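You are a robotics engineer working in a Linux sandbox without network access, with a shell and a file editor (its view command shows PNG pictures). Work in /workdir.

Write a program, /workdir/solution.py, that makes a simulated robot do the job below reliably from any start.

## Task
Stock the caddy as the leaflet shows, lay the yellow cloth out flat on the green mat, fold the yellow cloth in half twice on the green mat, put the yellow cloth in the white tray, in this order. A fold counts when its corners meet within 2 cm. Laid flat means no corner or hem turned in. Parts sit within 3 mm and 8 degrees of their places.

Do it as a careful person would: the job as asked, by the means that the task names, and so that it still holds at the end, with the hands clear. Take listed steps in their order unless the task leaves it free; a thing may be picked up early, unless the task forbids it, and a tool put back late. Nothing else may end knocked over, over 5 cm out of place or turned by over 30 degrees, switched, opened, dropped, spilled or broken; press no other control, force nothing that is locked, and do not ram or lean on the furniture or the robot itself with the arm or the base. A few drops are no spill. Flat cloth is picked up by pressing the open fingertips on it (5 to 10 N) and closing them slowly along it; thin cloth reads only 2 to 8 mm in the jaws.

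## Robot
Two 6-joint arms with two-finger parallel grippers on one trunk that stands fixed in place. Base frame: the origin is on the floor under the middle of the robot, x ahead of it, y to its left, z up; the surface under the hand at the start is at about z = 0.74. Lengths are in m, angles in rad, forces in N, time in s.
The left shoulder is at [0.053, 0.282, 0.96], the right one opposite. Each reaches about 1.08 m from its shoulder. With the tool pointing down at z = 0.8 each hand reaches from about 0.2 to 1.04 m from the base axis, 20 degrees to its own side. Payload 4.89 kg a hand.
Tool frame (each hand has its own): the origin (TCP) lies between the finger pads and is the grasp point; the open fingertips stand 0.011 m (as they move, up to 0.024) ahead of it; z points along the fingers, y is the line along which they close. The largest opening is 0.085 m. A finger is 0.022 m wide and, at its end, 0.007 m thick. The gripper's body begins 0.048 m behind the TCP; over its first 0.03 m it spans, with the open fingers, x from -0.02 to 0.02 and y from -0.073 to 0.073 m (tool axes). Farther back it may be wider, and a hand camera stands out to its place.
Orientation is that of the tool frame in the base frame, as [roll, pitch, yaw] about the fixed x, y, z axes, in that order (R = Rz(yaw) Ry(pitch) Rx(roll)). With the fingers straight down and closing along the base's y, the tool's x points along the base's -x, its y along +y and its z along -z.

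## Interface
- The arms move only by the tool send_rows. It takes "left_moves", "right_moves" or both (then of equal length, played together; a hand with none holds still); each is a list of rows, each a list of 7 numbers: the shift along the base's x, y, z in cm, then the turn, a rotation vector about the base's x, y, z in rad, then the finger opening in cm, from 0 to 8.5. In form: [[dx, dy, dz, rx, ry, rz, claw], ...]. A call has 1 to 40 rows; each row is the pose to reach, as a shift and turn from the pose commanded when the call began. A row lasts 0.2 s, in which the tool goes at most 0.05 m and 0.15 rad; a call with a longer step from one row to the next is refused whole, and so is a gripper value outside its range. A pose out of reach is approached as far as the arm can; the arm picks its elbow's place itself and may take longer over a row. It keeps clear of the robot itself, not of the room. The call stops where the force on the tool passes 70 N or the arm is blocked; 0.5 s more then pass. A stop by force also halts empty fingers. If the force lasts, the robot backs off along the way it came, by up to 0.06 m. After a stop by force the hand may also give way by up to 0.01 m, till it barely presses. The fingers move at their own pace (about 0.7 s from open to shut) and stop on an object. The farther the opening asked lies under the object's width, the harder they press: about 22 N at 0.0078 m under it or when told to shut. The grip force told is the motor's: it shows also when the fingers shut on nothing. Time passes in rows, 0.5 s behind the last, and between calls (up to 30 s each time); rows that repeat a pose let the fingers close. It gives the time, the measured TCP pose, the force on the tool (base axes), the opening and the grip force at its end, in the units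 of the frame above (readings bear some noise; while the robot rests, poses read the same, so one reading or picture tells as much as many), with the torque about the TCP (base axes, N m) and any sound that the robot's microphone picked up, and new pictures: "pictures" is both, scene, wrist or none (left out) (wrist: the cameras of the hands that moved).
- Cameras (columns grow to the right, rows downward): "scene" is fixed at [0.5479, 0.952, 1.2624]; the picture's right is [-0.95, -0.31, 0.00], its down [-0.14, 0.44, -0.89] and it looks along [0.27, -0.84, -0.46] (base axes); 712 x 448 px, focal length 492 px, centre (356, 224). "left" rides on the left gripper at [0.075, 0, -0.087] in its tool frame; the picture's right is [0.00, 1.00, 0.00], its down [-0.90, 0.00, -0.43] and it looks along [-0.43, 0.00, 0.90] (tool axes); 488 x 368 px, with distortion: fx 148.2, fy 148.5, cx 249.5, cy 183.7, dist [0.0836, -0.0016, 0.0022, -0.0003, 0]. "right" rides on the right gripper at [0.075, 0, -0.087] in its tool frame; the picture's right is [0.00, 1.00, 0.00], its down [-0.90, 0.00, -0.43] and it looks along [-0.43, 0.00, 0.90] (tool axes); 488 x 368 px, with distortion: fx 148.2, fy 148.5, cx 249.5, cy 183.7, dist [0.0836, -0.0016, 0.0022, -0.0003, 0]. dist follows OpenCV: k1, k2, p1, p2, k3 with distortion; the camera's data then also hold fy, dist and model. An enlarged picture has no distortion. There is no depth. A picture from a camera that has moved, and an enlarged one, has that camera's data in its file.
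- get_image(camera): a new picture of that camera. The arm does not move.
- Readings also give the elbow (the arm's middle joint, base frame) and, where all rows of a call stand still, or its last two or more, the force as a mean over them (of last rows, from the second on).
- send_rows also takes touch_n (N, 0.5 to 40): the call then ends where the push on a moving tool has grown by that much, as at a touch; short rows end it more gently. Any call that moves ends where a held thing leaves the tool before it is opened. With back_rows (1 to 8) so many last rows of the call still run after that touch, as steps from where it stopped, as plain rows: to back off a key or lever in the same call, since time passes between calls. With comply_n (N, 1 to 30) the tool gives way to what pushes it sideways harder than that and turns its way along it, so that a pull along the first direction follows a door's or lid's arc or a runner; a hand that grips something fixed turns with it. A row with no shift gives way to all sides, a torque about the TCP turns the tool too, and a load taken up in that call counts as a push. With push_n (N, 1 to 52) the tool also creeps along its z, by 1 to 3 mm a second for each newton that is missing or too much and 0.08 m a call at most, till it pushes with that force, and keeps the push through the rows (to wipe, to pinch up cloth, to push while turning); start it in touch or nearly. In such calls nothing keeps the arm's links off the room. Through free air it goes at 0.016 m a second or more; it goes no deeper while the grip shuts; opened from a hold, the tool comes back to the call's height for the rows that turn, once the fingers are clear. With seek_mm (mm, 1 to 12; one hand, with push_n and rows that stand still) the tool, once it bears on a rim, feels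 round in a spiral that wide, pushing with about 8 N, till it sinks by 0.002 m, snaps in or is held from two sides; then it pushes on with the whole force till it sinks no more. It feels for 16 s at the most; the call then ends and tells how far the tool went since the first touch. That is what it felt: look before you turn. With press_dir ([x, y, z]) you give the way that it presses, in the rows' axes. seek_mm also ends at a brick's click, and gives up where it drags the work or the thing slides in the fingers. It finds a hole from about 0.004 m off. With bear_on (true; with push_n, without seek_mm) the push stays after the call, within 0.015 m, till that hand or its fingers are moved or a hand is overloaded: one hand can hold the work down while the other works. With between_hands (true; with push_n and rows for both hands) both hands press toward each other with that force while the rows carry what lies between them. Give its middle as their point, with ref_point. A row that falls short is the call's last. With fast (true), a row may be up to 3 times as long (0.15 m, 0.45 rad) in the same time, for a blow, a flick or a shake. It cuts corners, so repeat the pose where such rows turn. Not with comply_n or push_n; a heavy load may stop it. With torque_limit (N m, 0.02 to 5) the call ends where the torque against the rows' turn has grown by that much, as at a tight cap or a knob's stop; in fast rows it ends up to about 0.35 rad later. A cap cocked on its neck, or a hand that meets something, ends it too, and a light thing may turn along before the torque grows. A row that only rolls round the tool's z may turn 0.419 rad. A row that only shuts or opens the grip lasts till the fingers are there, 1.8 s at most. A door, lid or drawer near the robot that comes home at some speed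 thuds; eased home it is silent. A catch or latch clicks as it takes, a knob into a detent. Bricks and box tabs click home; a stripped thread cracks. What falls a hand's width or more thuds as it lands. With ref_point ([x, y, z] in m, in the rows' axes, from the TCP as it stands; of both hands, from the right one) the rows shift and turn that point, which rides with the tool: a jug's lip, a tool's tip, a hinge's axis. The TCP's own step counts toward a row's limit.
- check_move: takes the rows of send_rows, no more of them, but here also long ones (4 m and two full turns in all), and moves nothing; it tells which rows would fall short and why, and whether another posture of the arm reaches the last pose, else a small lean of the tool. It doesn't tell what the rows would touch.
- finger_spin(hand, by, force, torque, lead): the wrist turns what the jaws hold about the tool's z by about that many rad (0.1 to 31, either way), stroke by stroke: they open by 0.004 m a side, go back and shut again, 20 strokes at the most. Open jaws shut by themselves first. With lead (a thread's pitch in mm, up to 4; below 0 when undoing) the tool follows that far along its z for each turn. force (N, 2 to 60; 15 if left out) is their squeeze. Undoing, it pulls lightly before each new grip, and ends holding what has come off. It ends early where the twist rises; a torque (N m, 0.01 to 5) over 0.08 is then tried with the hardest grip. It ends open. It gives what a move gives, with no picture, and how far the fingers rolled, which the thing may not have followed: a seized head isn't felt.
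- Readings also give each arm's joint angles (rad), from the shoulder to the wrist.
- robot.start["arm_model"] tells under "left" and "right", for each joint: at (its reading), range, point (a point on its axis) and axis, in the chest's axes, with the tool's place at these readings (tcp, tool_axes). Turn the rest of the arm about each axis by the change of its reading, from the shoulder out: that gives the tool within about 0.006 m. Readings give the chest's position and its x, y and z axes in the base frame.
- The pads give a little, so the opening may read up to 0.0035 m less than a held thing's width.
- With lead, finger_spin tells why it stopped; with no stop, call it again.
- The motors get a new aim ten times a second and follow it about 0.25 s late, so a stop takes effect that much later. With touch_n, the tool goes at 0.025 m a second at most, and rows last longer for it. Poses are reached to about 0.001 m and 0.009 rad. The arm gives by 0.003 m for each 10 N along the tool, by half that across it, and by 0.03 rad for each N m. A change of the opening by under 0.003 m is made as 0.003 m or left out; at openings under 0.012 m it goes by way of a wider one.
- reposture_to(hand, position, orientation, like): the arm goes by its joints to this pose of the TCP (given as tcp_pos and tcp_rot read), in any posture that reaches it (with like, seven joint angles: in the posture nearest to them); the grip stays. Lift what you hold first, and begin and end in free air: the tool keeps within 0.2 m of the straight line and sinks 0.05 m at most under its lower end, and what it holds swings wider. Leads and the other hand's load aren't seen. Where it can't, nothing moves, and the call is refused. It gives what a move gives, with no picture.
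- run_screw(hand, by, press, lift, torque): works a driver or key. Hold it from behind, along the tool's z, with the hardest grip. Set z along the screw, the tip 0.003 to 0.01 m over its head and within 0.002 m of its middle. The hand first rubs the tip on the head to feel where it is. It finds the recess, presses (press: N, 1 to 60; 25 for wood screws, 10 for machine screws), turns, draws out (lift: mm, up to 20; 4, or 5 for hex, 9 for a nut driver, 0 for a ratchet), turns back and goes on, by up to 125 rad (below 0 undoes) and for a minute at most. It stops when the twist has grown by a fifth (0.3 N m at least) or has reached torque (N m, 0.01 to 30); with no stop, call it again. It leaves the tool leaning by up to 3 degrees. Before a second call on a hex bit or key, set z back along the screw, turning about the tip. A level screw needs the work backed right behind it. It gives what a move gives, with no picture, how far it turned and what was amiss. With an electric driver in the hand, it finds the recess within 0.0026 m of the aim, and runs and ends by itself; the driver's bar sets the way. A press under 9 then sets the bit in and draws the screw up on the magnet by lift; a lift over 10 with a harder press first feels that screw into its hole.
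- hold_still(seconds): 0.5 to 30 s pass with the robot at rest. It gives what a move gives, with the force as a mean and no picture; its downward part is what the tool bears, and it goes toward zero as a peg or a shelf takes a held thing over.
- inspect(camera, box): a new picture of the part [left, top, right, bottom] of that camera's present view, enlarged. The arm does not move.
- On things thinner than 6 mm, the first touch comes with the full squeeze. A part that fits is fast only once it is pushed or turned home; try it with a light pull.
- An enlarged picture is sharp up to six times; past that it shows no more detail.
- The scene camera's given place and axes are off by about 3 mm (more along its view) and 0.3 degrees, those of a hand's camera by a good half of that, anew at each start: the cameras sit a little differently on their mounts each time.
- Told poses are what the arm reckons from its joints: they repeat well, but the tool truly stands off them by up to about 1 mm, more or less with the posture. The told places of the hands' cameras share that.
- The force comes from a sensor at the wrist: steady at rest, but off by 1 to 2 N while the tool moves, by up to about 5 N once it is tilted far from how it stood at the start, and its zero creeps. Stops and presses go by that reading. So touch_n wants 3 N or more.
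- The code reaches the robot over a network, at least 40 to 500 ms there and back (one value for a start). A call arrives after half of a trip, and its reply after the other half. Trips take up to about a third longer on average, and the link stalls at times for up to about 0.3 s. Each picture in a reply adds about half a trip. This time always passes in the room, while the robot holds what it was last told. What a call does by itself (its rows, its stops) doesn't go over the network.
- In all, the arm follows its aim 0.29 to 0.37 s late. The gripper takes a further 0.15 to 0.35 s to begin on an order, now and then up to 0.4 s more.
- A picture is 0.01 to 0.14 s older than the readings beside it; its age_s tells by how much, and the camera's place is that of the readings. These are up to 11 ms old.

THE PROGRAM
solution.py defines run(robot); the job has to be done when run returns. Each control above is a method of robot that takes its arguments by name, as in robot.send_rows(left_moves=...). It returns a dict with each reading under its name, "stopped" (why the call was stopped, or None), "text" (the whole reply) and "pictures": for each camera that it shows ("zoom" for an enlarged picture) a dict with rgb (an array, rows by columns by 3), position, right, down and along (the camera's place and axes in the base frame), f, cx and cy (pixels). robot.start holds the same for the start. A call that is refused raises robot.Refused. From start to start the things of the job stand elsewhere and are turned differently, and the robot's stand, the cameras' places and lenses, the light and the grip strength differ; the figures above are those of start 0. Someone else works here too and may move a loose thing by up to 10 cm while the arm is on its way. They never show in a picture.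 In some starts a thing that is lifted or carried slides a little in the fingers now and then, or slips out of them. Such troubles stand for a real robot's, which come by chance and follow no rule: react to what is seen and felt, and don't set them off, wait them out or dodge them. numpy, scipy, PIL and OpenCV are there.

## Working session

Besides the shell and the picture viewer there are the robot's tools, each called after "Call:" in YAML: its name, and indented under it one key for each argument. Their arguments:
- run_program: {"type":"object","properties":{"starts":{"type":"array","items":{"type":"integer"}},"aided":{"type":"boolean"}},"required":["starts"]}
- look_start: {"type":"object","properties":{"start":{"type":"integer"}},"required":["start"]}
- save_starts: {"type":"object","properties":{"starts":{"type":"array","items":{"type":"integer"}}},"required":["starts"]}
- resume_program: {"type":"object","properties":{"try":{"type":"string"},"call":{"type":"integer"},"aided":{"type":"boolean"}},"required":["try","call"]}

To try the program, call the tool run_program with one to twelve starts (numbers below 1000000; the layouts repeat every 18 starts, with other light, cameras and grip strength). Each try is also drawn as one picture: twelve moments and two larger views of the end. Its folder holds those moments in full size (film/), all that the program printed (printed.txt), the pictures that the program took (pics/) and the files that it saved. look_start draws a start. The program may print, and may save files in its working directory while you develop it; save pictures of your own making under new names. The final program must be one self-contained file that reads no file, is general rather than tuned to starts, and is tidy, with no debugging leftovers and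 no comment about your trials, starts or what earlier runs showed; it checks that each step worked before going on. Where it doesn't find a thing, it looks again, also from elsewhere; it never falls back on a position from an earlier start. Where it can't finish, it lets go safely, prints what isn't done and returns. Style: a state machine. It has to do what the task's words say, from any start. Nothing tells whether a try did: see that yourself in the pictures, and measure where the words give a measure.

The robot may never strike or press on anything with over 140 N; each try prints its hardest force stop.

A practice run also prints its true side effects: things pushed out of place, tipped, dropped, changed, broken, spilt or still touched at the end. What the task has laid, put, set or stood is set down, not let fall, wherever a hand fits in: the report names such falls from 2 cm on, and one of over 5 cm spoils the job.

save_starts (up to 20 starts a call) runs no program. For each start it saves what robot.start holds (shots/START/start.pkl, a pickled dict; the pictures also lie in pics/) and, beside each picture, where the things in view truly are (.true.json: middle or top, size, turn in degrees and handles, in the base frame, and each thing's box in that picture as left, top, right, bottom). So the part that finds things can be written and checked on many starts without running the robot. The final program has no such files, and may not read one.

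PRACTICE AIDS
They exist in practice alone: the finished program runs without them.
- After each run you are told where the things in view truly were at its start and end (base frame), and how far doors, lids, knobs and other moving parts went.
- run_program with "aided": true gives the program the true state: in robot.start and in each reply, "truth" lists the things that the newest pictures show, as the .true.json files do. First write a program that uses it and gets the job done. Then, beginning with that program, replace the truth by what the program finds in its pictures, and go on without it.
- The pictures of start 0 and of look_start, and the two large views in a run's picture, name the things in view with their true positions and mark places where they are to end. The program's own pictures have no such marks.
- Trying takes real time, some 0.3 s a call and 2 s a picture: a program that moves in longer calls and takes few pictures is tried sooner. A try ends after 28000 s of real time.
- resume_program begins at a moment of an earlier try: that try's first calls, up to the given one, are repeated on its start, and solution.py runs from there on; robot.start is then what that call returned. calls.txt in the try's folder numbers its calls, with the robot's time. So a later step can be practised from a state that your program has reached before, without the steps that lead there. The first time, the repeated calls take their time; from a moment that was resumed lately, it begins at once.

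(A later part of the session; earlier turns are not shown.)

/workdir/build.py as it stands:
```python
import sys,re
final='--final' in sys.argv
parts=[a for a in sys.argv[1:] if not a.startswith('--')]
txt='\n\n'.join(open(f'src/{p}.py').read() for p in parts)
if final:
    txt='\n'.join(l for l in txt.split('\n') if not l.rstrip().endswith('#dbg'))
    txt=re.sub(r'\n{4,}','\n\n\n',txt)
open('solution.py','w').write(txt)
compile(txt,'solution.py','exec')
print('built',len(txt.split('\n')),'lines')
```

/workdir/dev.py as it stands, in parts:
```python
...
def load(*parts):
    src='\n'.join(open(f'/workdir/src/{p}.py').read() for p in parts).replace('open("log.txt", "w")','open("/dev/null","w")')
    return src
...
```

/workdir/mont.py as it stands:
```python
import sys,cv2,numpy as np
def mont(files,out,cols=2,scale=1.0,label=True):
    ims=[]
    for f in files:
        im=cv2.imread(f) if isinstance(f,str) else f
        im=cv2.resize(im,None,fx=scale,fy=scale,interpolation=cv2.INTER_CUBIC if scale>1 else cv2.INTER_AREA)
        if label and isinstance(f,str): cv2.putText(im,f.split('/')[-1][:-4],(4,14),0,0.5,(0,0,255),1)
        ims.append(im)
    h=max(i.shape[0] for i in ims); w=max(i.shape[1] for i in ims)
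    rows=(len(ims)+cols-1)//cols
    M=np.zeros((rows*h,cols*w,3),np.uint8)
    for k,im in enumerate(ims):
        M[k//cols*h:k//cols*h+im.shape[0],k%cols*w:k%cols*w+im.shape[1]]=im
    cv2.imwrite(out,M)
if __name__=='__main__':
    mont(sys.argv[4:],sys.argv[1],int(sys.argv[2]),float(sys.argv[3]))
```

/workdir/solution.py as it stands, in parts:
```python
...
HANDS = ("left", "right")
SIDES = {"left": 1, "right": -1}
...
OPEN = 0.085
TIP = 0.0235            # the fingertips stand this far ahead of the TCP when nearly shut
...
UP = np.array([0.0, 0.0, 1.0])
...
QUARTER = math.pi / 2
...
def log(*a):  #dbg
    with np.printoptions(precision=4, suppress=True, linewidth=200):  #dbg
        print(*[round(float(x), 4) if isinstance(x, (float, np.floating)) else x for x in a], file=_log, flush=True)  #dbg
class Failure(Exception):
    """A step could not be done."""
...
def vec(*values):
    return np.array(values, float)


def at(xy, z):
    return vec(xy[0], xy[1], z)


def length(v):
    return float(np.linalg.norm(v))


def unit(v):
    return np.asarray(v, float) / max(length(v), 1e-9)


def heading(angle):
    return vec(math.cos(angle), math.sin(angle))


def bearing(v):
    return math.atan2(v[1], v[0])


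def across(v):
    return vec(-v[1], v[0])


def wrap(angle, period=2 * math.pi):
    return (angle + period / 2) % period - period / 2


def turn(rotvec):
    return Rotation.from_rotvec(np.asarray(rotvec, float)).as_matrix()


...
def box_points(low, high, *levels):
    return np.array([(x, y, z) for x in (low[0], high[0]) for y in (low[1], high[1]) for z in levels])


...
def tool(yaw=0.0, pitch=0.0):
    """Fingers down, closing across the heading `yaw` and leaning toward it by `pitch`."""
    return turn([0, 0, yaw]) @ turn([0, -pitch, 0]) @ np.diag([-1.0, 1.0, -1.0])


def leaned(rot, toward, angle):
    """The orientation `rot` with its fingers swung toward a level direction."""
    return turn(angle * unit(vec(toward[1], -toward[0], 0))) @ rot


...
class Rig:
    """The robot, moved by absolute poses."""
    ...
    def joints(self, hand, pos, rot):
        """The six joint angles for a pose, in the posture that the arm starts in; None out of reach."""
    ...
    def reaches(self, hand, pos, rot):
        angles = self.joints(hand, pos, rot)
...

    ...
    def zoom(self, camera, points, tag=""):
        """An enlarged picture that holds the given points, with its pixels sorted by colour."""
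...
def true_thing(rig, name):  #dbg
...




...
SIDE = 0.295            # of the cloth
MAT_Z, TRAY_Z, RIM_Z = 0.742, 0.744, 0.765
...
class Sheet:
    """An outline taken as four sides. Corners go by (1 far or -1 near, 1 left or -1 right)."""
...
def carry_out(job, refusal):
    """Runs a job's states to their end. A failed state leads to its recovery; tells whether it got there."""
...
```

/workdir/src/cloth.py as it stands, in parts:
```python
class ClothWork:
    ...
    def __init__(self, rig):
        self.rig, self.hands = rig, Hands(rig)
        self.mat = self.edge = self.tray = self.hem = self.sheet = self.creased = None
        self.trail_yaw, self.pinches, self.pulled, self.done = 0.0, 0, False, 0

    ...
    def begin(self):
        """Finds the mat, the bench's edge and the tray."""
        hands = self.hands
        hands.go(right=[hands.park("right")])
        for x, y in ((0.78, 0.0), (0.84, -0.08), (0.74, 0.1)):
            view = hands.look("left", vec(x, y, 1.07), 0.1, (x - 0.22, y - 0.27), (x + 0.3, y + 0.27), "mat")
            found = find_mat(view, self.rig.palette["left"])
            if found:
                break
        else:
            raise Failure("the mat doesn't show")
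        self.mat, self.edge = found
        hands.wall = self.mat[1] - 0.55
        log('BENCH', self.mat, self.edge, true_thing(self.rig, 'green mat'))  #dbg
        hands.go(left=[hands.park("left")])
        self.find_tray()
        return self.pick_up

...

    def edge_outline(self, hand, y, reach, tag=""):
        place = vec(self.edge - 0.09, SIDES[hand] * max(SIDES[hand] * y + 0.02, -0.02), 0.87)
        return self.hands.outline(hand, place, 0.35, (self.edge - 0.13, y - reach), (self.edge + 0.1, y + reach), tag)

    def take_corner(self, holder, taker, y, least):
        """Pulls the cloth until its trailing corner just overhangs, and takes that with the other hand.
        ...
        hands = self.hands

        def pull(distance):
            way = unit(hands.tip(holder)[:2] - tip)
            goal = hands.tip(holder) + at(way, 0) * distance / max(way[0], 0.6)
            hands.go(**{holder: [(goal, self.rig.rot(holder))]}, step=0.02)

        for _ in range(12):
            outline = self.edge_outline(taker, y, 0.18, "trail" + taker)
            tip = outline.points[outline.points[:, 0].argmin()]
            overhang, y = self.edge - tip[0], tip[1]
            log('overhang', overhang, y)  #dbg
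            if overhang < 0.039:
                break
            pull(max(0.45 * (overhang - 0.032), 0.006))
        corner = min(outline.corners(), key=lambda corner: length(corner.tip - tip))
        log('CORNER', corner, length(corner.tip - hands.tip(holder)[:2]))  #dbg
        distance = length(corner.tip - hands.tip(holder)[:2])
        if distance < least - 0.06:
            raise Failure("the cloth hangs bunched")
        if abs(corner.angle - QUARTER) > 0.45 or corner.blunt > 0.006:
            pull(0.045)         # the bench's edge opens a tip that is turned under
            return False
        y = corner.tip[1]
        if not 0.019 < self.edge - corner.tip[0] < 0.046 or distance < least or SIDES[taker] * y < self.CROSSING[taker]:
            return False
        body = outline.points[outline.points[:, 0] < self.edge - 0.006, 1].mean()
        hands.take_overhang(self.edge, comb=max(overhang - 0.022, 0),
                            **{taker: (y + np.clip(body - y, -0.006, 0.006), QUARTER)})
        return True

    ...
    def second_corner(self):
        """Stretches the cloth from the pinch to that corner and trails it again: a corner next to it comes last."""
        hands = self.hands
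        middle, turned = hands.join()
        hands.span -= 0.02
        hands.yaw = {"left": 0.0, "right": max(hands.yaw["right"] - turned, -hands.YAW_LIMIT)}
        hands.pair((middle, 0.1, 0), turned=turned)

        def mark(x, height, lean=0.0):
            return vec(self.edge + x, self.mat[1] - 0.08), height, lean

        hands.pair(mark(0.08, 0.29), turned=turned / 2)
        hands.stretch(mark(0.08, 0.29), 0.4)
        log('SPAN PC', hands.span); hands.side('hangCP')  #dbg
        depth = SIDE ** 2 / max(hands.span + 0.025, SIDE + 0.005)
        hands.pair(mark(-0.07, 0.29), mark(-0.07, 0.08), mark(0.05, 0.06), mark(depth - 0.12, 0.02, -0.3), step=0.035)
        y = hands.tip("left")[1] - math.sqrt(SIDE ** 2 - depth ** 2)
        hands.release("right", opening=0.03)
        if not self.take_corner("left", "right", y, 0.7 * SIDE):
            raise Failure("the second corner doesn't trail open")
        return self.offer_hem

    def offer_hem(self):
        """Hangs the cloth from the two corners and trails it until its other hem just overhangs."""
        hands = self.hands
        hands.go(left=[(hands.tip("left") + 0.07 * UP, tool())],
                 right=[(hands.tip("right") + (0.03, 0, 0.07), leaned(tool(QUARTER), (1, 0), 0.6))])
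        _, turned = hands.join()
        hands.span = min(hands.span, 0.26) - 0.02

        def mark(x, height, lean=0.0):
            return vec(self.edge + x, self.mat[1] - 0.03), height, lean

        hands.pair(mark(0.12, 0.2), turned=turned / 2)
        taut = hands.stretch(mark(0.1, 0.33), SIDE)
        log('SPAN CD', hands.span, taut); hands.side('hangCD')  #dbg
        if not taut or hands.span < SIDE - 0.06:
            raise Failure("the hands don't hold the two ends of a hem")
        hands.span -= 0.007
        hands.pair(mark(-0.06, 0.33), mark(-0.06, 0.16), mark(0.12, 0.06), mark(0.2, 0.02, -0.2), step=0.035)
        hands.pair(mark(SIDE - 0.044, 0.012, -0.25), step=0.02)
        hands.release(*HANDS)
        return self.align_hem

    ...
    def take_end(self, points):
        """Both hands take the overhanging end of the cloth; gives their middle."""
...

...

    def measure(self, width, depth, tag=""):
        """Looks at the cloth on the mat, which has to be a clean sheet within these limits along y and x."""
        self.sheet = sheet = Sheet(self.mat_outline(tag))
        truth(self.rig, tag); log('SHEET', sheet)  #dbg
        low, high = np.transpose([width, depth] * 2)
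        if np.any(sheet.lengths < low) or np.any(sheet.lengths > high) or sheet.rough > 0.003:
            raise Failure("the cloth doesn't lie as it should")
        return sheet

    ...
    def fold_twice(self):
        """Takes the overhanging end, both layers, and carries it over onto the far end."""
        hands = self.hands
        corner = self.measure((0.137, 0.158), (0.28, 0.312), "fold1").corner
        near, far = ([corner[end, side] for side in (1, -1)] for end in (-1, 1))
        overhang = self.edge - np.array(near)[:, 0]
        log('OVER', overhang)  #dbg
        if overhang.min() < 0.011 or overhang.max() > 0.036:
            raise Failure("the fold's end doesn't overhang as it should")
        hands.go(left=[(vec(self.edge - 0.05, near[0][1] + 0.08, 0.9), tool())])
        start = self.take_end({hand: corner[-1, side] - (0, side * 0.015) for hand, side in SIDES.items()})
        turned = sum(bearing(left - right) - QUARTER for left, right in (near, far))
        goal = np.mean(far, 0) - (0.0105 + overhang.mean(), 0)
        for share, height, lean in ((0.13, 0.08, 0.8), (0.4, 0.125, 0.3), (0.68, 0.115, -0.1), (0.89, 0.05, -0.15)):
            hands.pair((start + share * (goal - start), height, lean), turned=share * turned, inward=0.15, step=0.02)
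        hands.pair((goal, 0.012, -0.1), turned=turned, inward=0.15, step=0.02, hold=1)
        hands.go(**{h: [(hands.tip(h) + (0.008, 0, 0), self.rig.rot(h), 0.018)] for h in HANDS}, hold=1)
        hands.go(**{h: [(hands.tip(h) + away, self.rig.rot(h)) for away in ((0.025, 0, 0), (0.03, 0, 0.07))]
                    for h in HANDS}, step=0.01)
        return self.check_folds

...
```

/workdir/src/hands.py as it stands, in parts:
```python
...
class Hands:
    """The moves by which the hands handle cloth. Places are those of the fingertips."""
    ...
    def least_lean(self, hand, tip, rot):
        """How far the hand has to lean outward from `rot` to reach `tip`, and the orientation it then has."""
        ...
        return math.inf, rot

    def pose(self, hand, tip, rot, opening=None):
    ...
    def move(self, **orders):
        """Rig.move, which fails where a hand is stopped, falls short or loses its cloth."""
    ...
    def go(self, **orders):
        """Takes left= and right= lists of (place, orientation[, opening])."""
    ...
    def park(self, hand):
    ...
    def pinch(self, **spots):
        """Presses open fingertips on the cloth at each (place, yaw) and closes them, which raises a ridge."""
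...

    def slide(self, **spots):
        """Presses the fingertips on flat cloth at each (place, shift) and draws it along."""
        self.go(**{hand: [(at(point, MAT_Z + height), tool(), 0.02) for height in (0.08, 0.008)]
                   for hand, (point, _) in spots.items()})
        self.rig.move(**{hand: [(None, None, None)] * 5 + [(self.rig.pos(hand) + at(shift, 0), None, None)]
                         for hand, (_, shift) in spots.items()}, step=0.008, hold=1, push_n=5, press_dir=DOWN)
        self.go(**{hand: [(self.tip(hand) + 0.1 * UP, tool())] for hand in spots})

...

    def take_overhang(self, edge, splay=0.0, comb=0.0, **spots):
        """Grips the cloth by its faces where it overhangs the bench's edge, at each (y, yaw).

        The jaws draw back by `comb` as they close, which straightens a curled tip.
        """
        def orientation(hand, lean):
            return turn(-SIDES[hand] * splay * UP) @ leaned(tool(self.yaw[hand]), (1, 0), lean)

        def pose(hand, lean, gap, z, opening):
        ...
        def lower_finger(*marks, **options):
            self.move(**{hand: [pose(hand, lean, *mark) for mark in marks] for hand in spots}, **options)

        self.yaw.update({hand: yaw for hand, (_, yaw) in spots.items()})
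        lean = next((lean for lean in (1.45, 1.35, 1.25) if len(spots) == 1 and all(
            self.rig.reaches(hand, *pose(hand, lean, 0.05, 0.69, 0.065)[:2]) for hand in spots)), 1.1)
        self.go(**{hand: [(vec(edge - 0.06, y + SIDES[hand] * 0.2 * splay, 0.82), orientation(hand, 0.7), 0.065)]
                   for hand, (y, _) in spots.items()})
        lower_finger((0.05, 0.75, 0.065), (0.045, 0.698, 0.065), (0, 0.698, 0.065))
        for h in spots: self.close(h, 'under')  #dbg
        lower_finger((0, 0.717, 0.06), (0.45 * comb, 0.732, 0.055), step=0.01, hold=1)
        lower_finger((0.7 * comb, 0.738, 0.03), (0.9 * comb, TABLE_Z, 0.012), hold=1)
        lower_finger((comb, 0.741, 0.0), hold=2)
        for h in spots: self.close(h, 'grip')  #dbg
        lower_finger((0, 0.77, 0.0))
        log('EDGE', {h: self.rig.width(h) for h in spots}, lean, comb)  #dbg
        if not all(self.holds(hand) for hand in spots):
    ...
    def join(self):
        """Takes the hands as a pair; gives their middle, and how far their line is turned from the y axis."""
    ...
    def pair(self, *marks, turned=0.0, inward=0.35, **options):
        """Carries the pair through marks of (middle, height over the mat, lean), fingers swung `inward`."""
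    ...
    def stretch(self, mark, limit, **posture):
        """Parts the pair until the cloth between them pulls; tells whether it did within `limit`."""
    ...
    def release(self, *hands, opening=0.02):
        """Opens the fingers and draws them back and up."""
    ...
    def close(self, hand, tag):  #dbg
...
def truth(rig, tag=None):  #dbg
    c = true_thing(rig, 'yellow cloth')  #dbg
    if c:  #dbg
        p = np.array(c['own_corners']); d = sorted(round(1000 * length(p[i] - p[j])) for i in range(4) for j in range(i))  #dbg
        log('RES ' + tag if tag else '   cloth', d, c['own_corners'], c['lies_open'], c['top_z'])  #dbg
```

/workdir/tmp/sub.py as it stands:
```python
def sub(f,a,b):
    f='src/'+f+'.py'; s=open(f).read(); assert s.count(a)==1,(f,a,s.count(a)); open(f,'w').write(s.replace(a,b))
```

```bash
cd /workdir; grep -A12 '^WIPE' runs/042_start16/log.txt | cut -c1-230 | head -34; python3 zl.py 042 300 5 12,16,10,7 flat,wiped,dog0,dog1,dog2,end,fail
```

```text
WIPE (-1, -1)
  #158 t=251.3 l:[0.8408, 0.0496, 0.954] F[0.4, 0.4, -0.2] w0.0852 g0.0 r:[0.8414, -0.2102, 0.9526] F[0.1, -0.1, 0.3] w0.0852 g0.1
  #159 t=254.6 l:[0.9298, -0.0043, 0.7722] F[0.3, 0.8, 0.4] w0.0204 g0.0 r:[0.7842, -0.1585, 0.7751] F[0.7, -0.3, 0.3] w0.0075 g0.1
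  #160 t=256.6 l:[0.9298, -0.0038, 0.7697] F[-2.6, 2.1, 15.0] w0.0213 g1.2
  #161 t=262.1 r:[0.7125, -0.2296, 0.7673] F[11.1, 10.3, 4.9] w0.0075 g0.0
  #162 t=263.6 l:[0.9286, -0.0042, 0.877] F[0.3, 0.6, -0.6] w0.0195 g0.1 r:[0.7094, -0.2332, 0.8831] F[0.2, -0.3, -0.3] w0.0075 g0.1
  #163 t=265.9 r:[0.5491, -0.3994, 1.0241] F[0.0, 0.4, 0.0] w0.0852 g0.0
  #164 t=268.0 l:[0.8432, -0.069, 1.0633] F[0.6, 0.4, -0.8] w0.0849 g0.0
  #165 zoom left 
   cloth [173, 196, 263, 279, 310, 323] [[0.93, -0.224, 0.744], [0.964, 0.053, 0.75], [0.708, -0.008, 0.743], [0.739, -0.178, 0.743]] 0.62 0.778
  #166 t=269.6 l:[0.8437, -0.0674, 1.062] F[0.4, 0.5, -0.2] w0.0849 g0.1
  #167 zoom left wiped
   cloth [173, 196, 263, 279, 310, 323] [[0.93, -0.224, 0.744], [0.964, 0.053, 0.75], [0.708, -0.008, 0.743], [0.739, -0.178, 0.743]] 0.62 0.778
--
WIPE (1, -1)
  #193 t=322.5 l:[0.8114, 0.0274, 0.9541] F[0.1, 0.0, 0.1] w0.0849 g0.1 r:[0.8106, -0.2341, 0.953] F[0.2, -0.4, -0.2] w0.0849 g0.0
  #194 t=325.0 l:[0.7934, -0.0065, 0.8907] F[8.5, 21.8, -4.5] w0.018 g0.0 r:[0.8666, -0.1496, 0.8941] F[-8.5, -20.8, 4.5] w0.0075 g0.0 left hand out of reach, approached as far as the arm can: row 8 (row 8: the arm would meet the 
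FAIL check_flat the left hand fell short
  #195 zoom scene fail
   cloth [177, 205, 286, 288, 317, 346] [[0.915, -0.237, 0.756], [0.975, 0.043, 0.747], [0.692, -0.012, 0.743], [0.74, -0.211, 0.747]] 0.66 0.778
STATE recover 325.0
  #196 t=327.2 l:[0.7936, -0.0067, 0.8895] F[8.2, 21.4, -6.7] w0.0285 g0.0
  #197 t=328.8 r:[0.8662, -0.15, 0.8955] F[-6.8, -21.7, 6.0] w0.0303 g0.1
  #198 t=332.3 l:[0.5452, 0.3917, 1.0279] F[0.2, 0.2, -0.4] w0.0852 g0.0
  #199 t=336.3 r:[0.5501, -0.3992, 1.0232] F[0.2, 0.2, -0.2] w0.0852 g0.2
STATE pick_up 336.3
  #200 t=339.6 r:[0.7908, -0.2913, 1.1232] F[-0.2, 0.0, -1.0] w0.0852 g0.1
```

View /workdir/tmp/m.png

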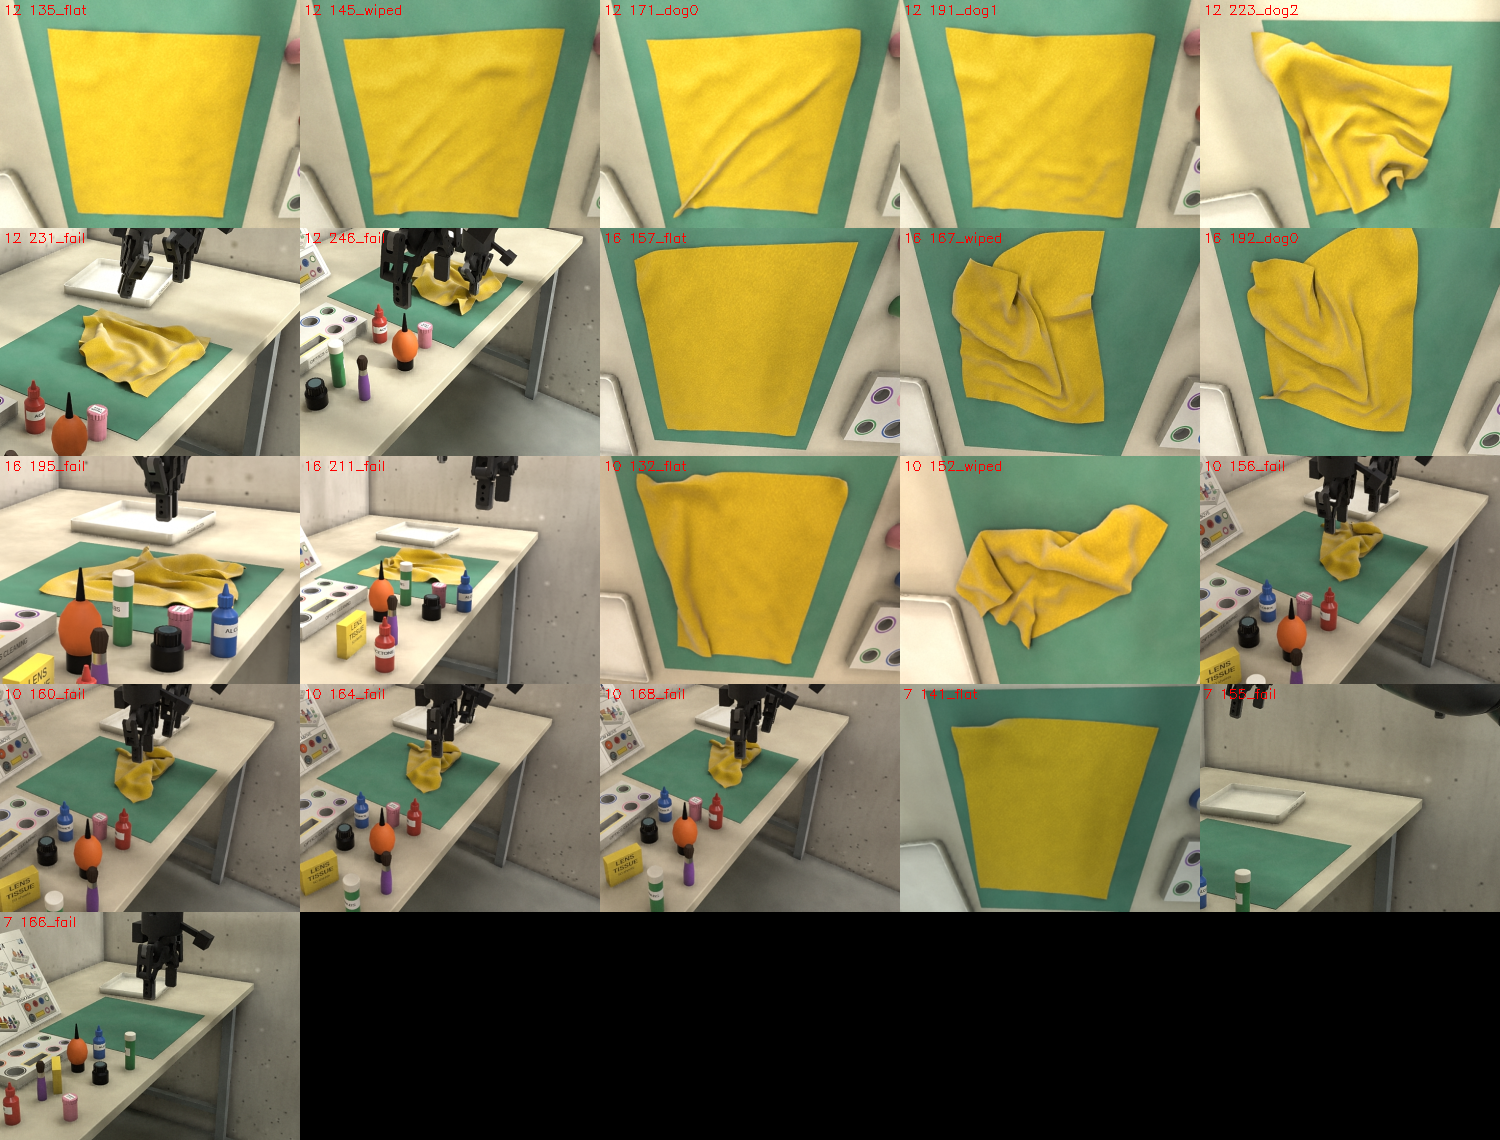

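```bash
cd /workdir; grep -B12 'FAIL first_corner missed' runs/042_start5/log.txt | cut -c1-200 | grep -v zoom; grep -B12 'FAIL second_corner' runs/042_start9/log.txt | cut -c1-230 | grep -v zoom;  grep -B8 'FAIL first_corner' runs/042_start16/log.txt | cut -c1-260 | grep -v zoom; grep -B8 'FAIL pick_up' runs/042_start12/log.txt | cut -c1-260 | grep -v zoom; python3 zl.py 042 250 6 5,9,2 trailleft-,trailright-,under,grip,hangCD,hem
```

```text
CORNER C([0.606 0.096] a86 b0.4 f1.8) 0.3443
  #44 t=64.3 l:[0.5658, 0.089, 0.8387] F[2.1, 0.3, -0.3] w0.0653 g0.1
  #45 t=66.8 l:[0.6222, 0.0898, 0.7318] F[4.4, 1.0, -3.1] w0.0653 g0.1
   cloth [70, 91, 138, 191, 237, 322] [[0.698, 0.044, 0.746], [0.625, 0.091, 0.72], [0.76, 0.076, 0.743], [0.927, -0.017, 0.743]] 0.38 0.796
  #47 t=68.7 l:[0.6134, 0.0895, 0.762] F[4.3, 0.5, -3.3] w0.0548 g0.0
  #48 t=70.8 l:[0.6001, 0.0897, 0.749] F[4.3, 0.9, -3.1] w0.0119 g0.1
  #49 t=72.1 l:[0.5992, 0.0895, 0.7438] F[4.2, 1.2, -2.6] w0.0007 g39.9
   cloth [69, 90, 139, 191, 236, 323] [[0.699, 0.044, 0.746], [0.622, 0.09, 0.742], [0.76, 0.076, 0.743], [0.927, -0.017, 0.743]] 0.38 0.796
  #51 t=73.2 l:[0.6125, 0.0894, 0.7722] F[3.7, 0.8, -3.5] w0.0003 g39.4
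EDGE {'left': 0.0003} 1.45 0.0138
FAIL first_corner missed the overhanging cloth
  #42 t=72.0 l:[0.6252, 0.0241, 0.7322] F[3.6, -1.9, 4.4] w0.0644 g0.0
   cloth [69, 109, 122, 215, 264, 333] [[0.734, 0.028, 0.75], [0.614, 0.026, 0.731], [0.702, 0.089, 0.743], [0.944, -0.017, 0.743]] 0.4 0.785
  #44 t=74.1 l:[0.6139, 0.0242, 0.762] F[5.0, -2.4, 4.9] w0.0551 g0.1
  #45 t=75.5 l:[0.6011, 0.0246, 0.7491] F[4.5, -2.6, 5.4] w0.0116 g0.0
  #46 t=76.9 l:[0.5985, 0.0244, 0.7436] F[4.1, -2.2, 4.9] w0.0017 g41.8
   cloth [69, 111, 122, 216, 264, 336] [[0.733, 0.028, 0.75], [0.611, 0.026, 0.742], [0.702, 0.089, 0.743], [0.944, -0.017, 0.743]] 0.4 0.785
  #48 t=78.2 l:[0.615, 0.0246, 0.7725] F[4.8, -3.0, 4.4] w0.0017 g42.1
EDGE {'left': 0.0017} 1.45 0.0163
STATE second_corner 78.2
  #49 t=80.8 l:[0.64, 0.0244, 0.8646] F[1.5, -1.1, 0.9] w0.0007 g42.2 r:[0.9268, -0.0127, 0.8643] F[-0.3, -0.4, 0.0] w0.0023 g41.7
FAIL second_corner the cloth slipped from the left hand
  #205 t=348.7 r:[0.8402, -0.1958, 0.7643] F[-2.1, -1.1, 9.3] w0.0483 g1.6
  #206 t=350.7 r:[0.8402, -0.1954, 0.7671] F[-2.5, -0.7, 7.9] w0.0285 g3.7
  #207 t=353.0 r:[0.84, -0.1953, 0.7675] F[-2.7, 0.8, 7.9] w0.0141 g2.5
  #208 t=359.7 r:[0.84, -0.1951, 0.7674] F[-2.4, -0.7, 7.6] w0.0075 g2.5
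  #209 t=361.6 r:[0.8404, -0.1955, 0.7882] F[0.4, 0.1, -0.1] w0.0024 g17.7
PINCH {'right': 0.0024}
STATE first_corner 361.6
  #210 t=363.7 r:[0.84, -0.196, 1.0412] F[0.4, -0.4, -0.5] w0.0 g9.1 stopped in row 7 (right hand): the held thing left the tool; the commanded pose is now the measured one
FAIL first_corner stopped in row 7 (right hand): the held thing left the tool; the commanded pose is now the measured one
   cloth [200, 219, 266, 278, 281, 382] [[0.678, 0.052, 0.743], [0.868, -0.012, 0.743], [0.952, -0.214, 0.745], [0.686, -0.226, 0.741]] 0.66 0.785
HEM -0.3076 [ 0.6894 -0.0265] -0.061 -0.7045 [C([ 0.685 -0.224] a89 b1.4 f1.7), C([ 0.738 -0.204] a129 b3.9 f9.6), C([ 0.729 -0.202] a66 b1.5 f9.0), C([ 0.949 -0.212] a87 b0.8 f2.0), C([ 0.949 -0.116] a96 b1.7 f5.6), C([0.885 0.004] a70 b3.8 f8.9), C([0.853 0.
  #240 t=527.2 r:[0.6891, -0.0264, 0.7751] F[0.5, -0.7, -1.0] w0.0485 g0.0
  #241 t=529.3 r:[0.6892, -0.0266, 0.7648] F[-0.4, 0.1, 4.0] w0.0485 g0.3
  #242 t=532.7 r:[0.6899, -0.027, 0.7671] F[0.6, 0.1, 7.1] w0.0272 g0.0
  #243 t=535.2 r:[0.6901, -0.0266, 0.7677] F[1.5, 0.2, 8.1] w0.0115 g2.3
  #244 t=542.1 r:[0.6904, -0.0274, 0.7676] F[-0.9, -2.5, 8.0] w0.0075 g5.5
  #245 t=543.6 r:[0.6889, -0.0273, 0.7882] F[0.4, -0.5, -1.4] w0.0 g16.0 stopped in row 2 (right hand): the held thing left the tool; the commanded pose is now the measured one
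FAIL pick_up stopped in row 2 (right hand): the held thing left the tool; the commanded pose is now the measured one
```

View /workdir/tmp/m.png

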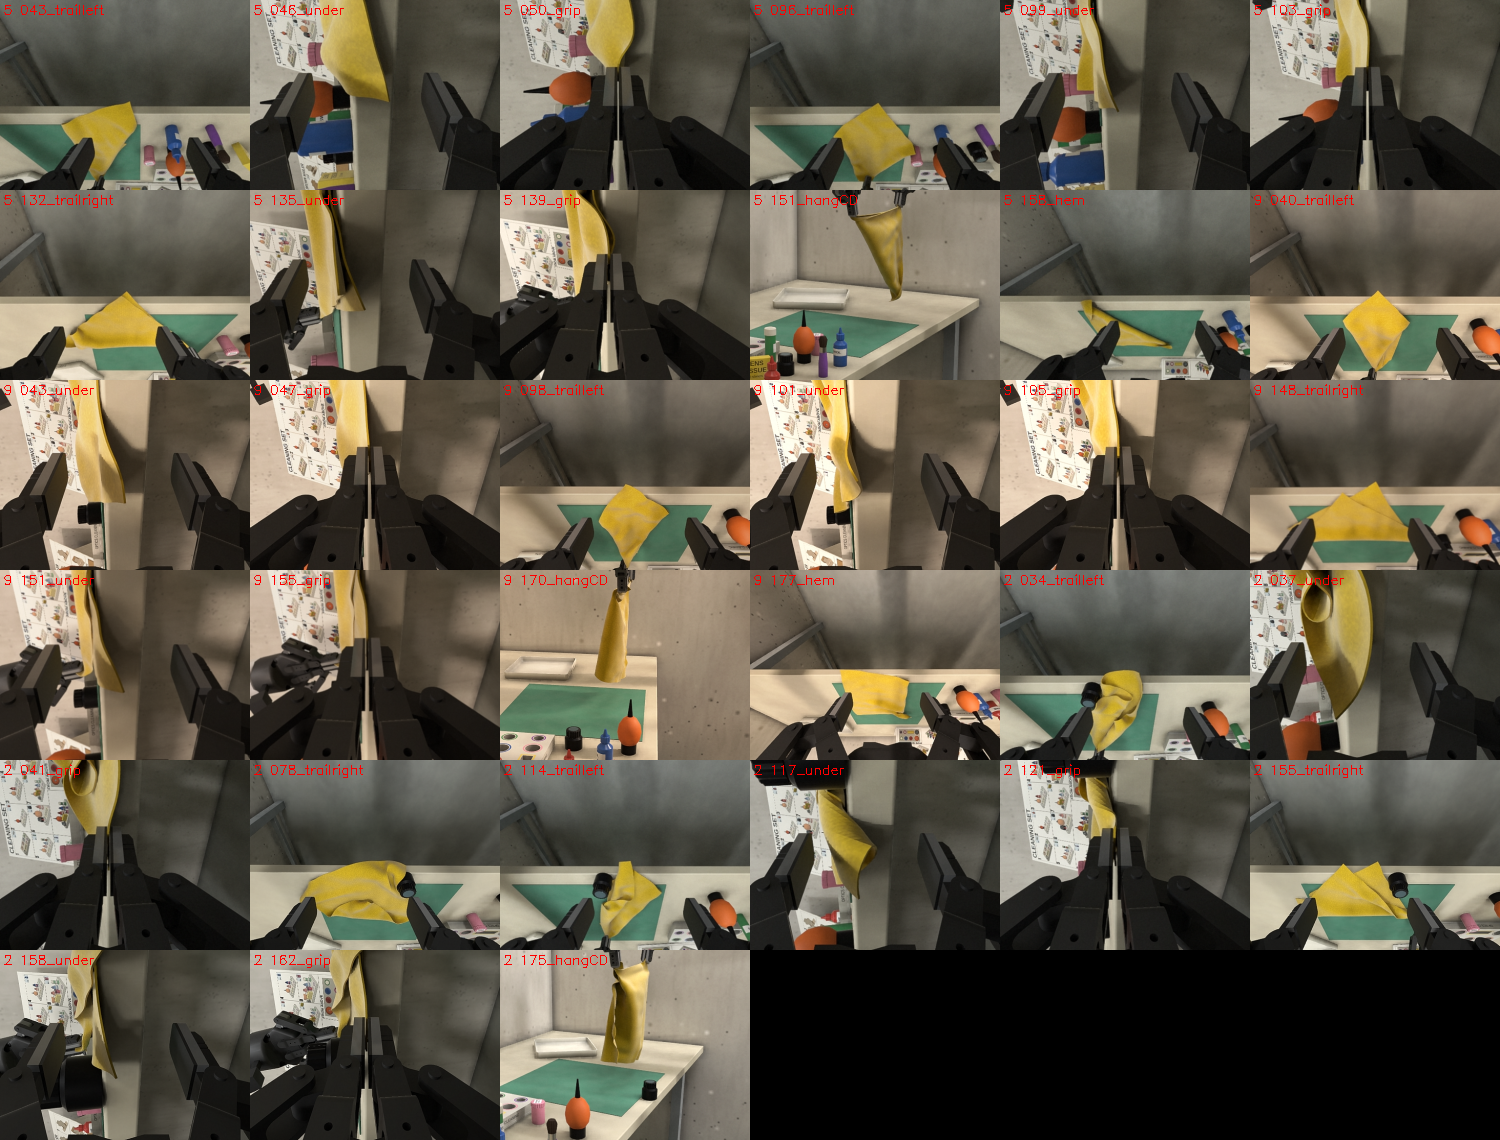

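```bash
cd /workdir; cp -r src tmp/src_042
cat > tmp/e2.py <<'E'
import sys; sys.path.insert(0,'tmp')
from sub import sub
s=open('src/cloth.py').read()
a=s.index('    def offer_hem(self):'); b=s.index('    def measure(self')
s=s[:a]+'''    def lift_hem(self, taker, inward):
        """Lifts the two corners that are held, and tells whether they are the ends of a hem."""
        hands = self.hands
        lifts = {hand: [(hands.tip(hand) + 0.07 * UP, self.rig.rot(hand))] for hand in HANDS}
        lifts[taker] = [(hands.tip(taker) + (0.03, 0, 0.07), leaned(tool(QUARTER), (1, 0), 0.6))]
        hands.go(**lifts)
        _, turned = hands.join()
        hands.span = min(hands.span - 0.02, 0.225)
        middle = vec(self.edge + 0.11, self.mat[1] - 0.03)
        hands.pair((middle, 0.2, 0), turned=turned / 2, inward=inward)
        taut = hands.stretch((middle, 0.33, 0), SIDE, inward=inward)
        log('SPAN', hands.span, taut); hands.side('hang' + taker)  #dbg
        hands.span -= 0.007
        return taut and hands.span > SIDE - 0.065

    def third_corner(self):
        """The first corner may be twisted by now, so the left hand changes it for the one under the second."""
        hands, slant = self.hands, -0.6
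        self.lift_hem("right", 0.35)
        way, goal = heading(slant), vec(self.edge - 0.035, self.mat[1] - 0.03)
        marks = ((-0.1, 0.33, 0), (-0.05, 0.27, 0), (0.1, 0.12, 0), (0.23, 0.03, -0.2))
        hands.pair(*[(goal + run * way + across(way) * hands.span / 2, height, lean) for run, height, lean in marks],
                   turned=slant, step=0.035)
        hands.release("left", opening=0.03)
        if not self.take_corner("right", "left", goal[1], 0.75 * SIDE):
            raise Failure("the third corner doesn't trail open")
        hands.yaw["right"] = -QUARTER
        return self.lay_out

    def lay_out(self):
        """Lifts the cloth by that hem and lays it on the mat, from the far side to the near."""
        hands, inward = self.hands, 0.5
        if not self.lift_hem("left", inward):
            raise Failure("the hands don't hold the two ends of a hem")

        def mark(x, height, lean):
            return self.mat + (x, 0), height, lean

        hands.pair(mark(0.02, 0.33, 0.2), mark(0.18, 0.315, 0.35), inward=inward, step=0.03, hold=3)
        hands.pair(mark(0.17, 0.28, 0.35), mark(0.02, 0.135, 0.55), mark(-0.09, 0.03, 0.8), mark(-0.135, 0.014, 0.9),
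                   inward=inward, step=0.035)
        for h in HANDS: hands.close(h, 'laid')  #dbg
        hands.release(*HANDS)
        return self.check_flat

    def mat_outline(self, tag=""):
        hands = self.hands
        hands.go(right=[hands.park("right")])
        low, high = (self.edge - 0.06, self.mat[1] - 0.24), self.mat + 0.21
        place = at(self.mat - (0.02, 0), 1.04)
        points = hands.outline("left", place, 0.1, low, high).points
        return hands.outline("left", place, 0.1, points.min(0) - 0.02, points.max(0) + 0.02, tag)

'''+s[b:]
open('src/cloth.py','w').write(s)
sub('cloth','return self.offer_hem','return self.third_corner')
sub('cloth','''        start = self.take_end({hand: corner[-1, side] - (0, side * 0.015) for hand, side in SIDES.items()})
''','''        hands.take_overhang(self.edge, 0.15, **{hand: (corner[-1, side][1] - side * 0.015, -side * QUARTER)
                                                for hand, side in SIDES.items()})
        start = hands.join()[0]
''')
sub('cloth','''    def edge_outline(self, hand, y, reach, tag=""):
        place = vec(self.edge - 0.09, SIDES[hand] * max(SIDES[hand] * y + 0.02, -0.02), 0.87)
        return self.hands.outline(hand, place, 0.35, (self.edge - 0.13, y - reach), (self.edge + 0.1, y + reach), tag)

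''','')
sub('cloth','''        hands = self.hands

        def pull(distance):''','''        hands, side = self.hands, SIDES[taker]
        held = side * hands.tip(holder)[1]

        def pull(distance):''')
sub('cloth','''            outline = self.edge_outline(taker, y, 0.18, "trail" + taker)
''','''            place = vec(self.edge - 0.09, side * max(side * y + 0.02, min(held + 0.1, -0.02)), 0.87)
            outline = hands.outline(taker, place, 0.35, (self.edge - 0.13, y - 0.18), (self.edge + 0.1, y + 0.18), "trail" + taker)
''')
sub('cloth','''            if overhang < 0.039:
                break
            pull(max(0.45 * (overhang - 0.032), 0.006))''','''            if overhang < 0.046:
                break
            pull(max(0.6 * (overhang - 0.04), 0.006))''')
sub('cloth','''        if not 0.019 < self.edge - corner.tip[0] < 0.046 or distance < least or SIDES[taker] * y < self.CROSSING[taker]:''',
'''        if not 0.022 < self.edge - corner.tip[0] < 0.053 or distance < least or side * y < min(self.CROSSING[taker], held):''')
sub('cloth','comb=max(overhang - 0.022, 0)','comb=max(overhang - 0.034, 0)')
sub('hands','(0.045, 0.698, 0.065), (0, 0.698, 0.065))','(0.045, 0.693, 0.065), (0, 0.693, 0.065))')
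sub('cloth','self.tray = self.hem = self.sheet','self.tray = self.sheet')
s=open('src/hands.py').read()
a=s.index('    def slide(self'); b=s.index('    def take_overhang(')
s=s[:a]+'''    def unfurl(self, hand, corner, outward):
        """Sweeps the fingertips just over the cloth toward a curled corner, and pats that down."""
        rot = tool(wrap(bearing(outward), math.pi))

        def mark(run, height):
            return self.pose(hand, at(corner + run * outward, MAT_Z + height), rot, 0.0)

        self.move(**{hand: [mark(-0.055, 0.12), mark(-0.055, 0.012)]})
        self.rig.move(**{hand: [mark(-0.05, 0.0035), mark(-0.012, 0.0035), mark(-0.008, -0.002)]}, step=0.006, touch_n=5)
        self.move(**{hand: [mark(-0.008, 0.12)]})

'''+s[b:]
open('src/hands.py','w').write(s)
E
python3 tmp/e2.py
cat > src/clear.py <<'E'


def clear_items(rig):
    rig.move(left=[(vec(0.7, 0.2, 1.1), tool(), OPEN)])
    rig.zoom('left', box_points((0.5, -0.3), (1.1, 0.7), 0.74))
    T = {t['name']: t for t in rig.robot.start['truth']}; T.update({t['name']: t for t in rig.truth})
    my = T['green mat']['top'][1]; mx = T['green mat']['top'][0]
    things = [t for n, t in T.items() if n.split()[-1] in ('blower', 'dropper', 'tube', 'loupe', 'pack', 'tub', 'brush')]
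    P = lambda t: np.array(t.get('middle') or t.get('centre'))
    k = 0
    for t in sorted(things, key=lambda t: -P(t)[2]):
        p = P(t)
        if p[1] > my + 0.31: continue
        others = np.array([P(o)[:2] for o in things if o is not t and not o.get('gone')])
        yaw = max(np.arange(-1.5, 1.6, 0.25), key=lambda y: min(np.linalg.norm(others - (p[:2] + s * d * across(heading(y))), axis=1).min() for s in (1, -1) for d in (0.04, 0.06)))
        z = max(p[2] + 0.005, 2 * p[2] - 0.74 - 0.04); goal = vec(mx - 0.17 + 0.09 * (k % 3), my + 0.72 + 0.1 * (k // 3)); k += 1; t['gone'] = True
        rig.move(left=[(at(p, 0.95), tool(yaw), 0.075), (at(p, z), None, None), (None, None, 0)], hold=1)
        rig.move(left=[(at(p, z + 0.14), None, None), (at(goal, z + 0.14), tool(), None), (at(goal, z + 0.002), None, None), (None, None, 0.075), (at(goal, 0.95), None, None)])
    rig.move(left=[(vec(0.7, 0.2, 1.05), tool(), OPEN)])
E
cat > src/exp27.py <<'E'


class Smooth(ClothWork):
    def see(self, tag):
        self.sheet = sheet = Sheet(self.mat_outline(tag))
        c = np.array(true_thing(self.rig, 'yellow cloth')['own_corners'])
        tips = [sheet.corner[k] for k in Sheet.ROUND]
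        own = [c[np.linalg.norm(c[:, :2] - t, axis=1).argmin()] for t in tips]
        mid = np.mean(own, 0)
        log('SEE', tag, 'true in', np.array([1000 * (0.2098 - length((o - mid)[:2])) for o in own]).round(), 'z', np.array([1000 * (o[2] - 0.743) for o in own]).round(), true_thing(self.rig, 'yellow cloth')['top_z'], sheet)
        if sheet.lengths.min() < 0.26 or sheet.rough > 0.004: raise Failure('not a sheet')
        return sheet

    def sweep(self, tag):
        sheet = self.see(tag); n = 0
        for key, gap in zip(Sheet.ROUND, sheet.gaps):
            if gap > 0.005:
                hand = "left" if key[1] > 0 else "right"; n += 1
                if hand == 'right': self.hands.go(left=[self.hands.park('left')])
                else: self.hands.go(right=[self.hands.park('right')])
                log('WIPE', key); self.hands.unfurl(hand, sheet.corner[key], unit(sheet.corner[key] - sheet.middle))
        return n

    def check_flat(self):
        hands = self.hands
        if self.sweep('flat'): self.see('wiped')
        sheet = self.sheet
        spots = {h: (sheet.corner[-1, s] - 0.026 * unit(sheet.corner[-1, s] - sheet.middle), s * QUARTER / 2) for h, s in SIDES.items()}
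        hands.go(**{h: [(at(spots[h][0] - (0.04, 0), 0.93), tool())] for h in HANDS})
        try: hands.pinch(**spots)
        except Failure as e: log('nopinch')
        hands.go(**{h: [(at(spots[h][0], MAT_Z + 0.008), self.rig.rot(h))] for h in spots})
        hands.release(*spots)
        if self.sweep('dog0') and self.sweep('dog1'): self.see('end')


def run(robot):
    global PATIENCE
    PATIENCE = 1
    rig = Rig(robot)
    job = Smooth(rig)
    try:
        clear_items(rig)
        print(carry_out(job, robot.Refused))
    except Exception as e:
        import traceback; log(traceback.format_exc()); print(repr(e)[:200])
E
python3 build.py base colour sight hands cloth main clear exp27 && python3 - <<'E'
import pickle,numpy as np,os
os.chdir('/workdir/tmp'); import sys; sys.path.insert(0,'/workdir')
from solution import *
st=pickle.load(open('/workdir/shots/0/start.pkl','rb'))
class R: start=st
rig=Rig(R); H=Hands(rig)
def chk(name,marks,turned,inward,yaw,span=0.26):
    spin=turn(turned*UP)
    for middle,height,lean in marks:
        o=[]
        for hand,side in SIDES.items():
            tip=at(middle,MAT_Z+height)+spin@vec(0,side*span/2,0); rot=spin@leaned(leaned(tool(yaw[hand]),(0,-side),inward),(1,0),lean)
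            a=H.least_lean(hand,tip,rot)[0]
            if a>0: print(name,hand,tip.round(2),a, rig.joints(hand,tip-TIP*rot[:,2],rot))
for mx in (.82,.87):
  for my in (-.07,.03):
    mat=vec(mx,my); e=mx-.225
    way=heading(-.6); goal=vec(e-.035,my-.03)
    chk('third',[(goal+r*way+across(way)*.13,h,l) for r,h,l in ((-0.1, 0.33, 0), (-0.05, 0.27, 0), (0.1, 0.12, 0), (0.23, 0.03, -0.2))],-.6,.35,dict(left=0,right=QUARTER))
    chk('lift',[(vec(e+.11,my-.03),.2,0)],.5,.5,dict(left=QUARTER,right=-QUARTER))
    chk('lay',[(mat+(x,0),h,l) for x,h,l in ((-.11,.33,0),(.02,.33,.2),(.18,.315,.35),(.02,.135,.55),(-.09,.03,.8),(-.135,.014,.9))],0,.5,dict(left=QUARTER,right=-QUARTER))
    print(mx,my,[ (l,rig.reaches('left',vec(e-.07,my-.05,.72),leaned(tool(QUARTER),(1,0),l))) for l in (1.45,1.35,1.25,1.1)], rig.joints('left',vec(e-.07,my-.05,.72),leaned(tool(QUARTER),(1,0),1.45)).round(2))
print([t for t in st.get('truth',[])][:1])
E
python3 -c "
import json;d=json.load(open('/workdir/shots/0/pics/000_left.true.json'));print(str(d)[:400])"
```

```text
built 1176 lines
third left [ 0.9  -0.02  0.77] 0.38 None
lay left [1.   0.06 1.06] 0.12 None
lay right [ 1.   -0.2   1.06] 0.02 None
0.82 -0.07 [(1.45, True), (1.35, True), (1.25, True), (1.1, True)] [-0.95  1.43  1.38  4.17  2.51 -1.74]
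third left [0.9  0.08 0.77] 0.24 None
lay left [1.   0.16 1.06] 0.04 None
lay right [ 1.   -0.1   1.06] 0.08 None
0.82 0.03 [(1.45, True), (1.35, True), (1.25, True), (1.1, True)] [-0.82  1.38  1.66  4.43  2.39 -1.7 ]
third left [ 0.95 -0.02  0.77] 0.56 None
lay left [1.05 0.06 1.06] 0.38 None
lay right [ 1.05 -0.2   1.06] 0.24 None
0.87 -0.07 [(1.45, True), (1.35, True), (1.25, True), (1.1, True)] [-0.88  1.45  1.3   4.13  2.44 -1.71]
third left [0.95 0.08 0.77] 0.42 None
lay left [1.05 0.16 1.06] 0.26 None
lay right [ 1.05 -0.1   1.06] 0.32 None
0.87 0.03 [(1.45, True), (1.35, True), (1.25, True), (1.1, True)] [-0.75  1.39  1.58  4.38  2.32 -1.68]
[]
{'time_s': 0.0, 'things': [{'name': 'air blower', 'centre': [0.714, 0.305, 0.802], 'size': [0.052, 0.052, 0.125], 'yaw': -87.0, 'tilt': 0, 'foot_top_z': [0.74, 0.865], 'box': [255, 201, 275, 239]}, {'name': 'acetone dropper', 'centre': [0.736, 0.206, 0.785], 'size': [0.032, 0.032, 0.09], 'yaw': 82.0, 'tilt': 0, 'foot_top_z': [0.74, 0.83], 'box': [222, 208, 236, 235]}, {'name': 'alcohol dropper', '
```

```bash
cd /workdir; python3 - <<'E'
import sys; sys.path.insert(0,'tmp')
from sub import sub
sub('cloth','mark(0.02, 0.33, 0.2), mark(0.18, 0.315, 0.35)','mark(0.02, 0.33, 0.3), mark(0.18, 0.315, 0.6)')
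sub('cloth','mark(0.17, 0.28, 0.35), mark(0.02, 0.135, 0.55)','mark(0.17, 0.28, 0.6), mark(0.02, 0.135, 0.6)')
E
python3 build.py base colour sight hands cloth main clear exp27
```

```text
built 1176 lines
```

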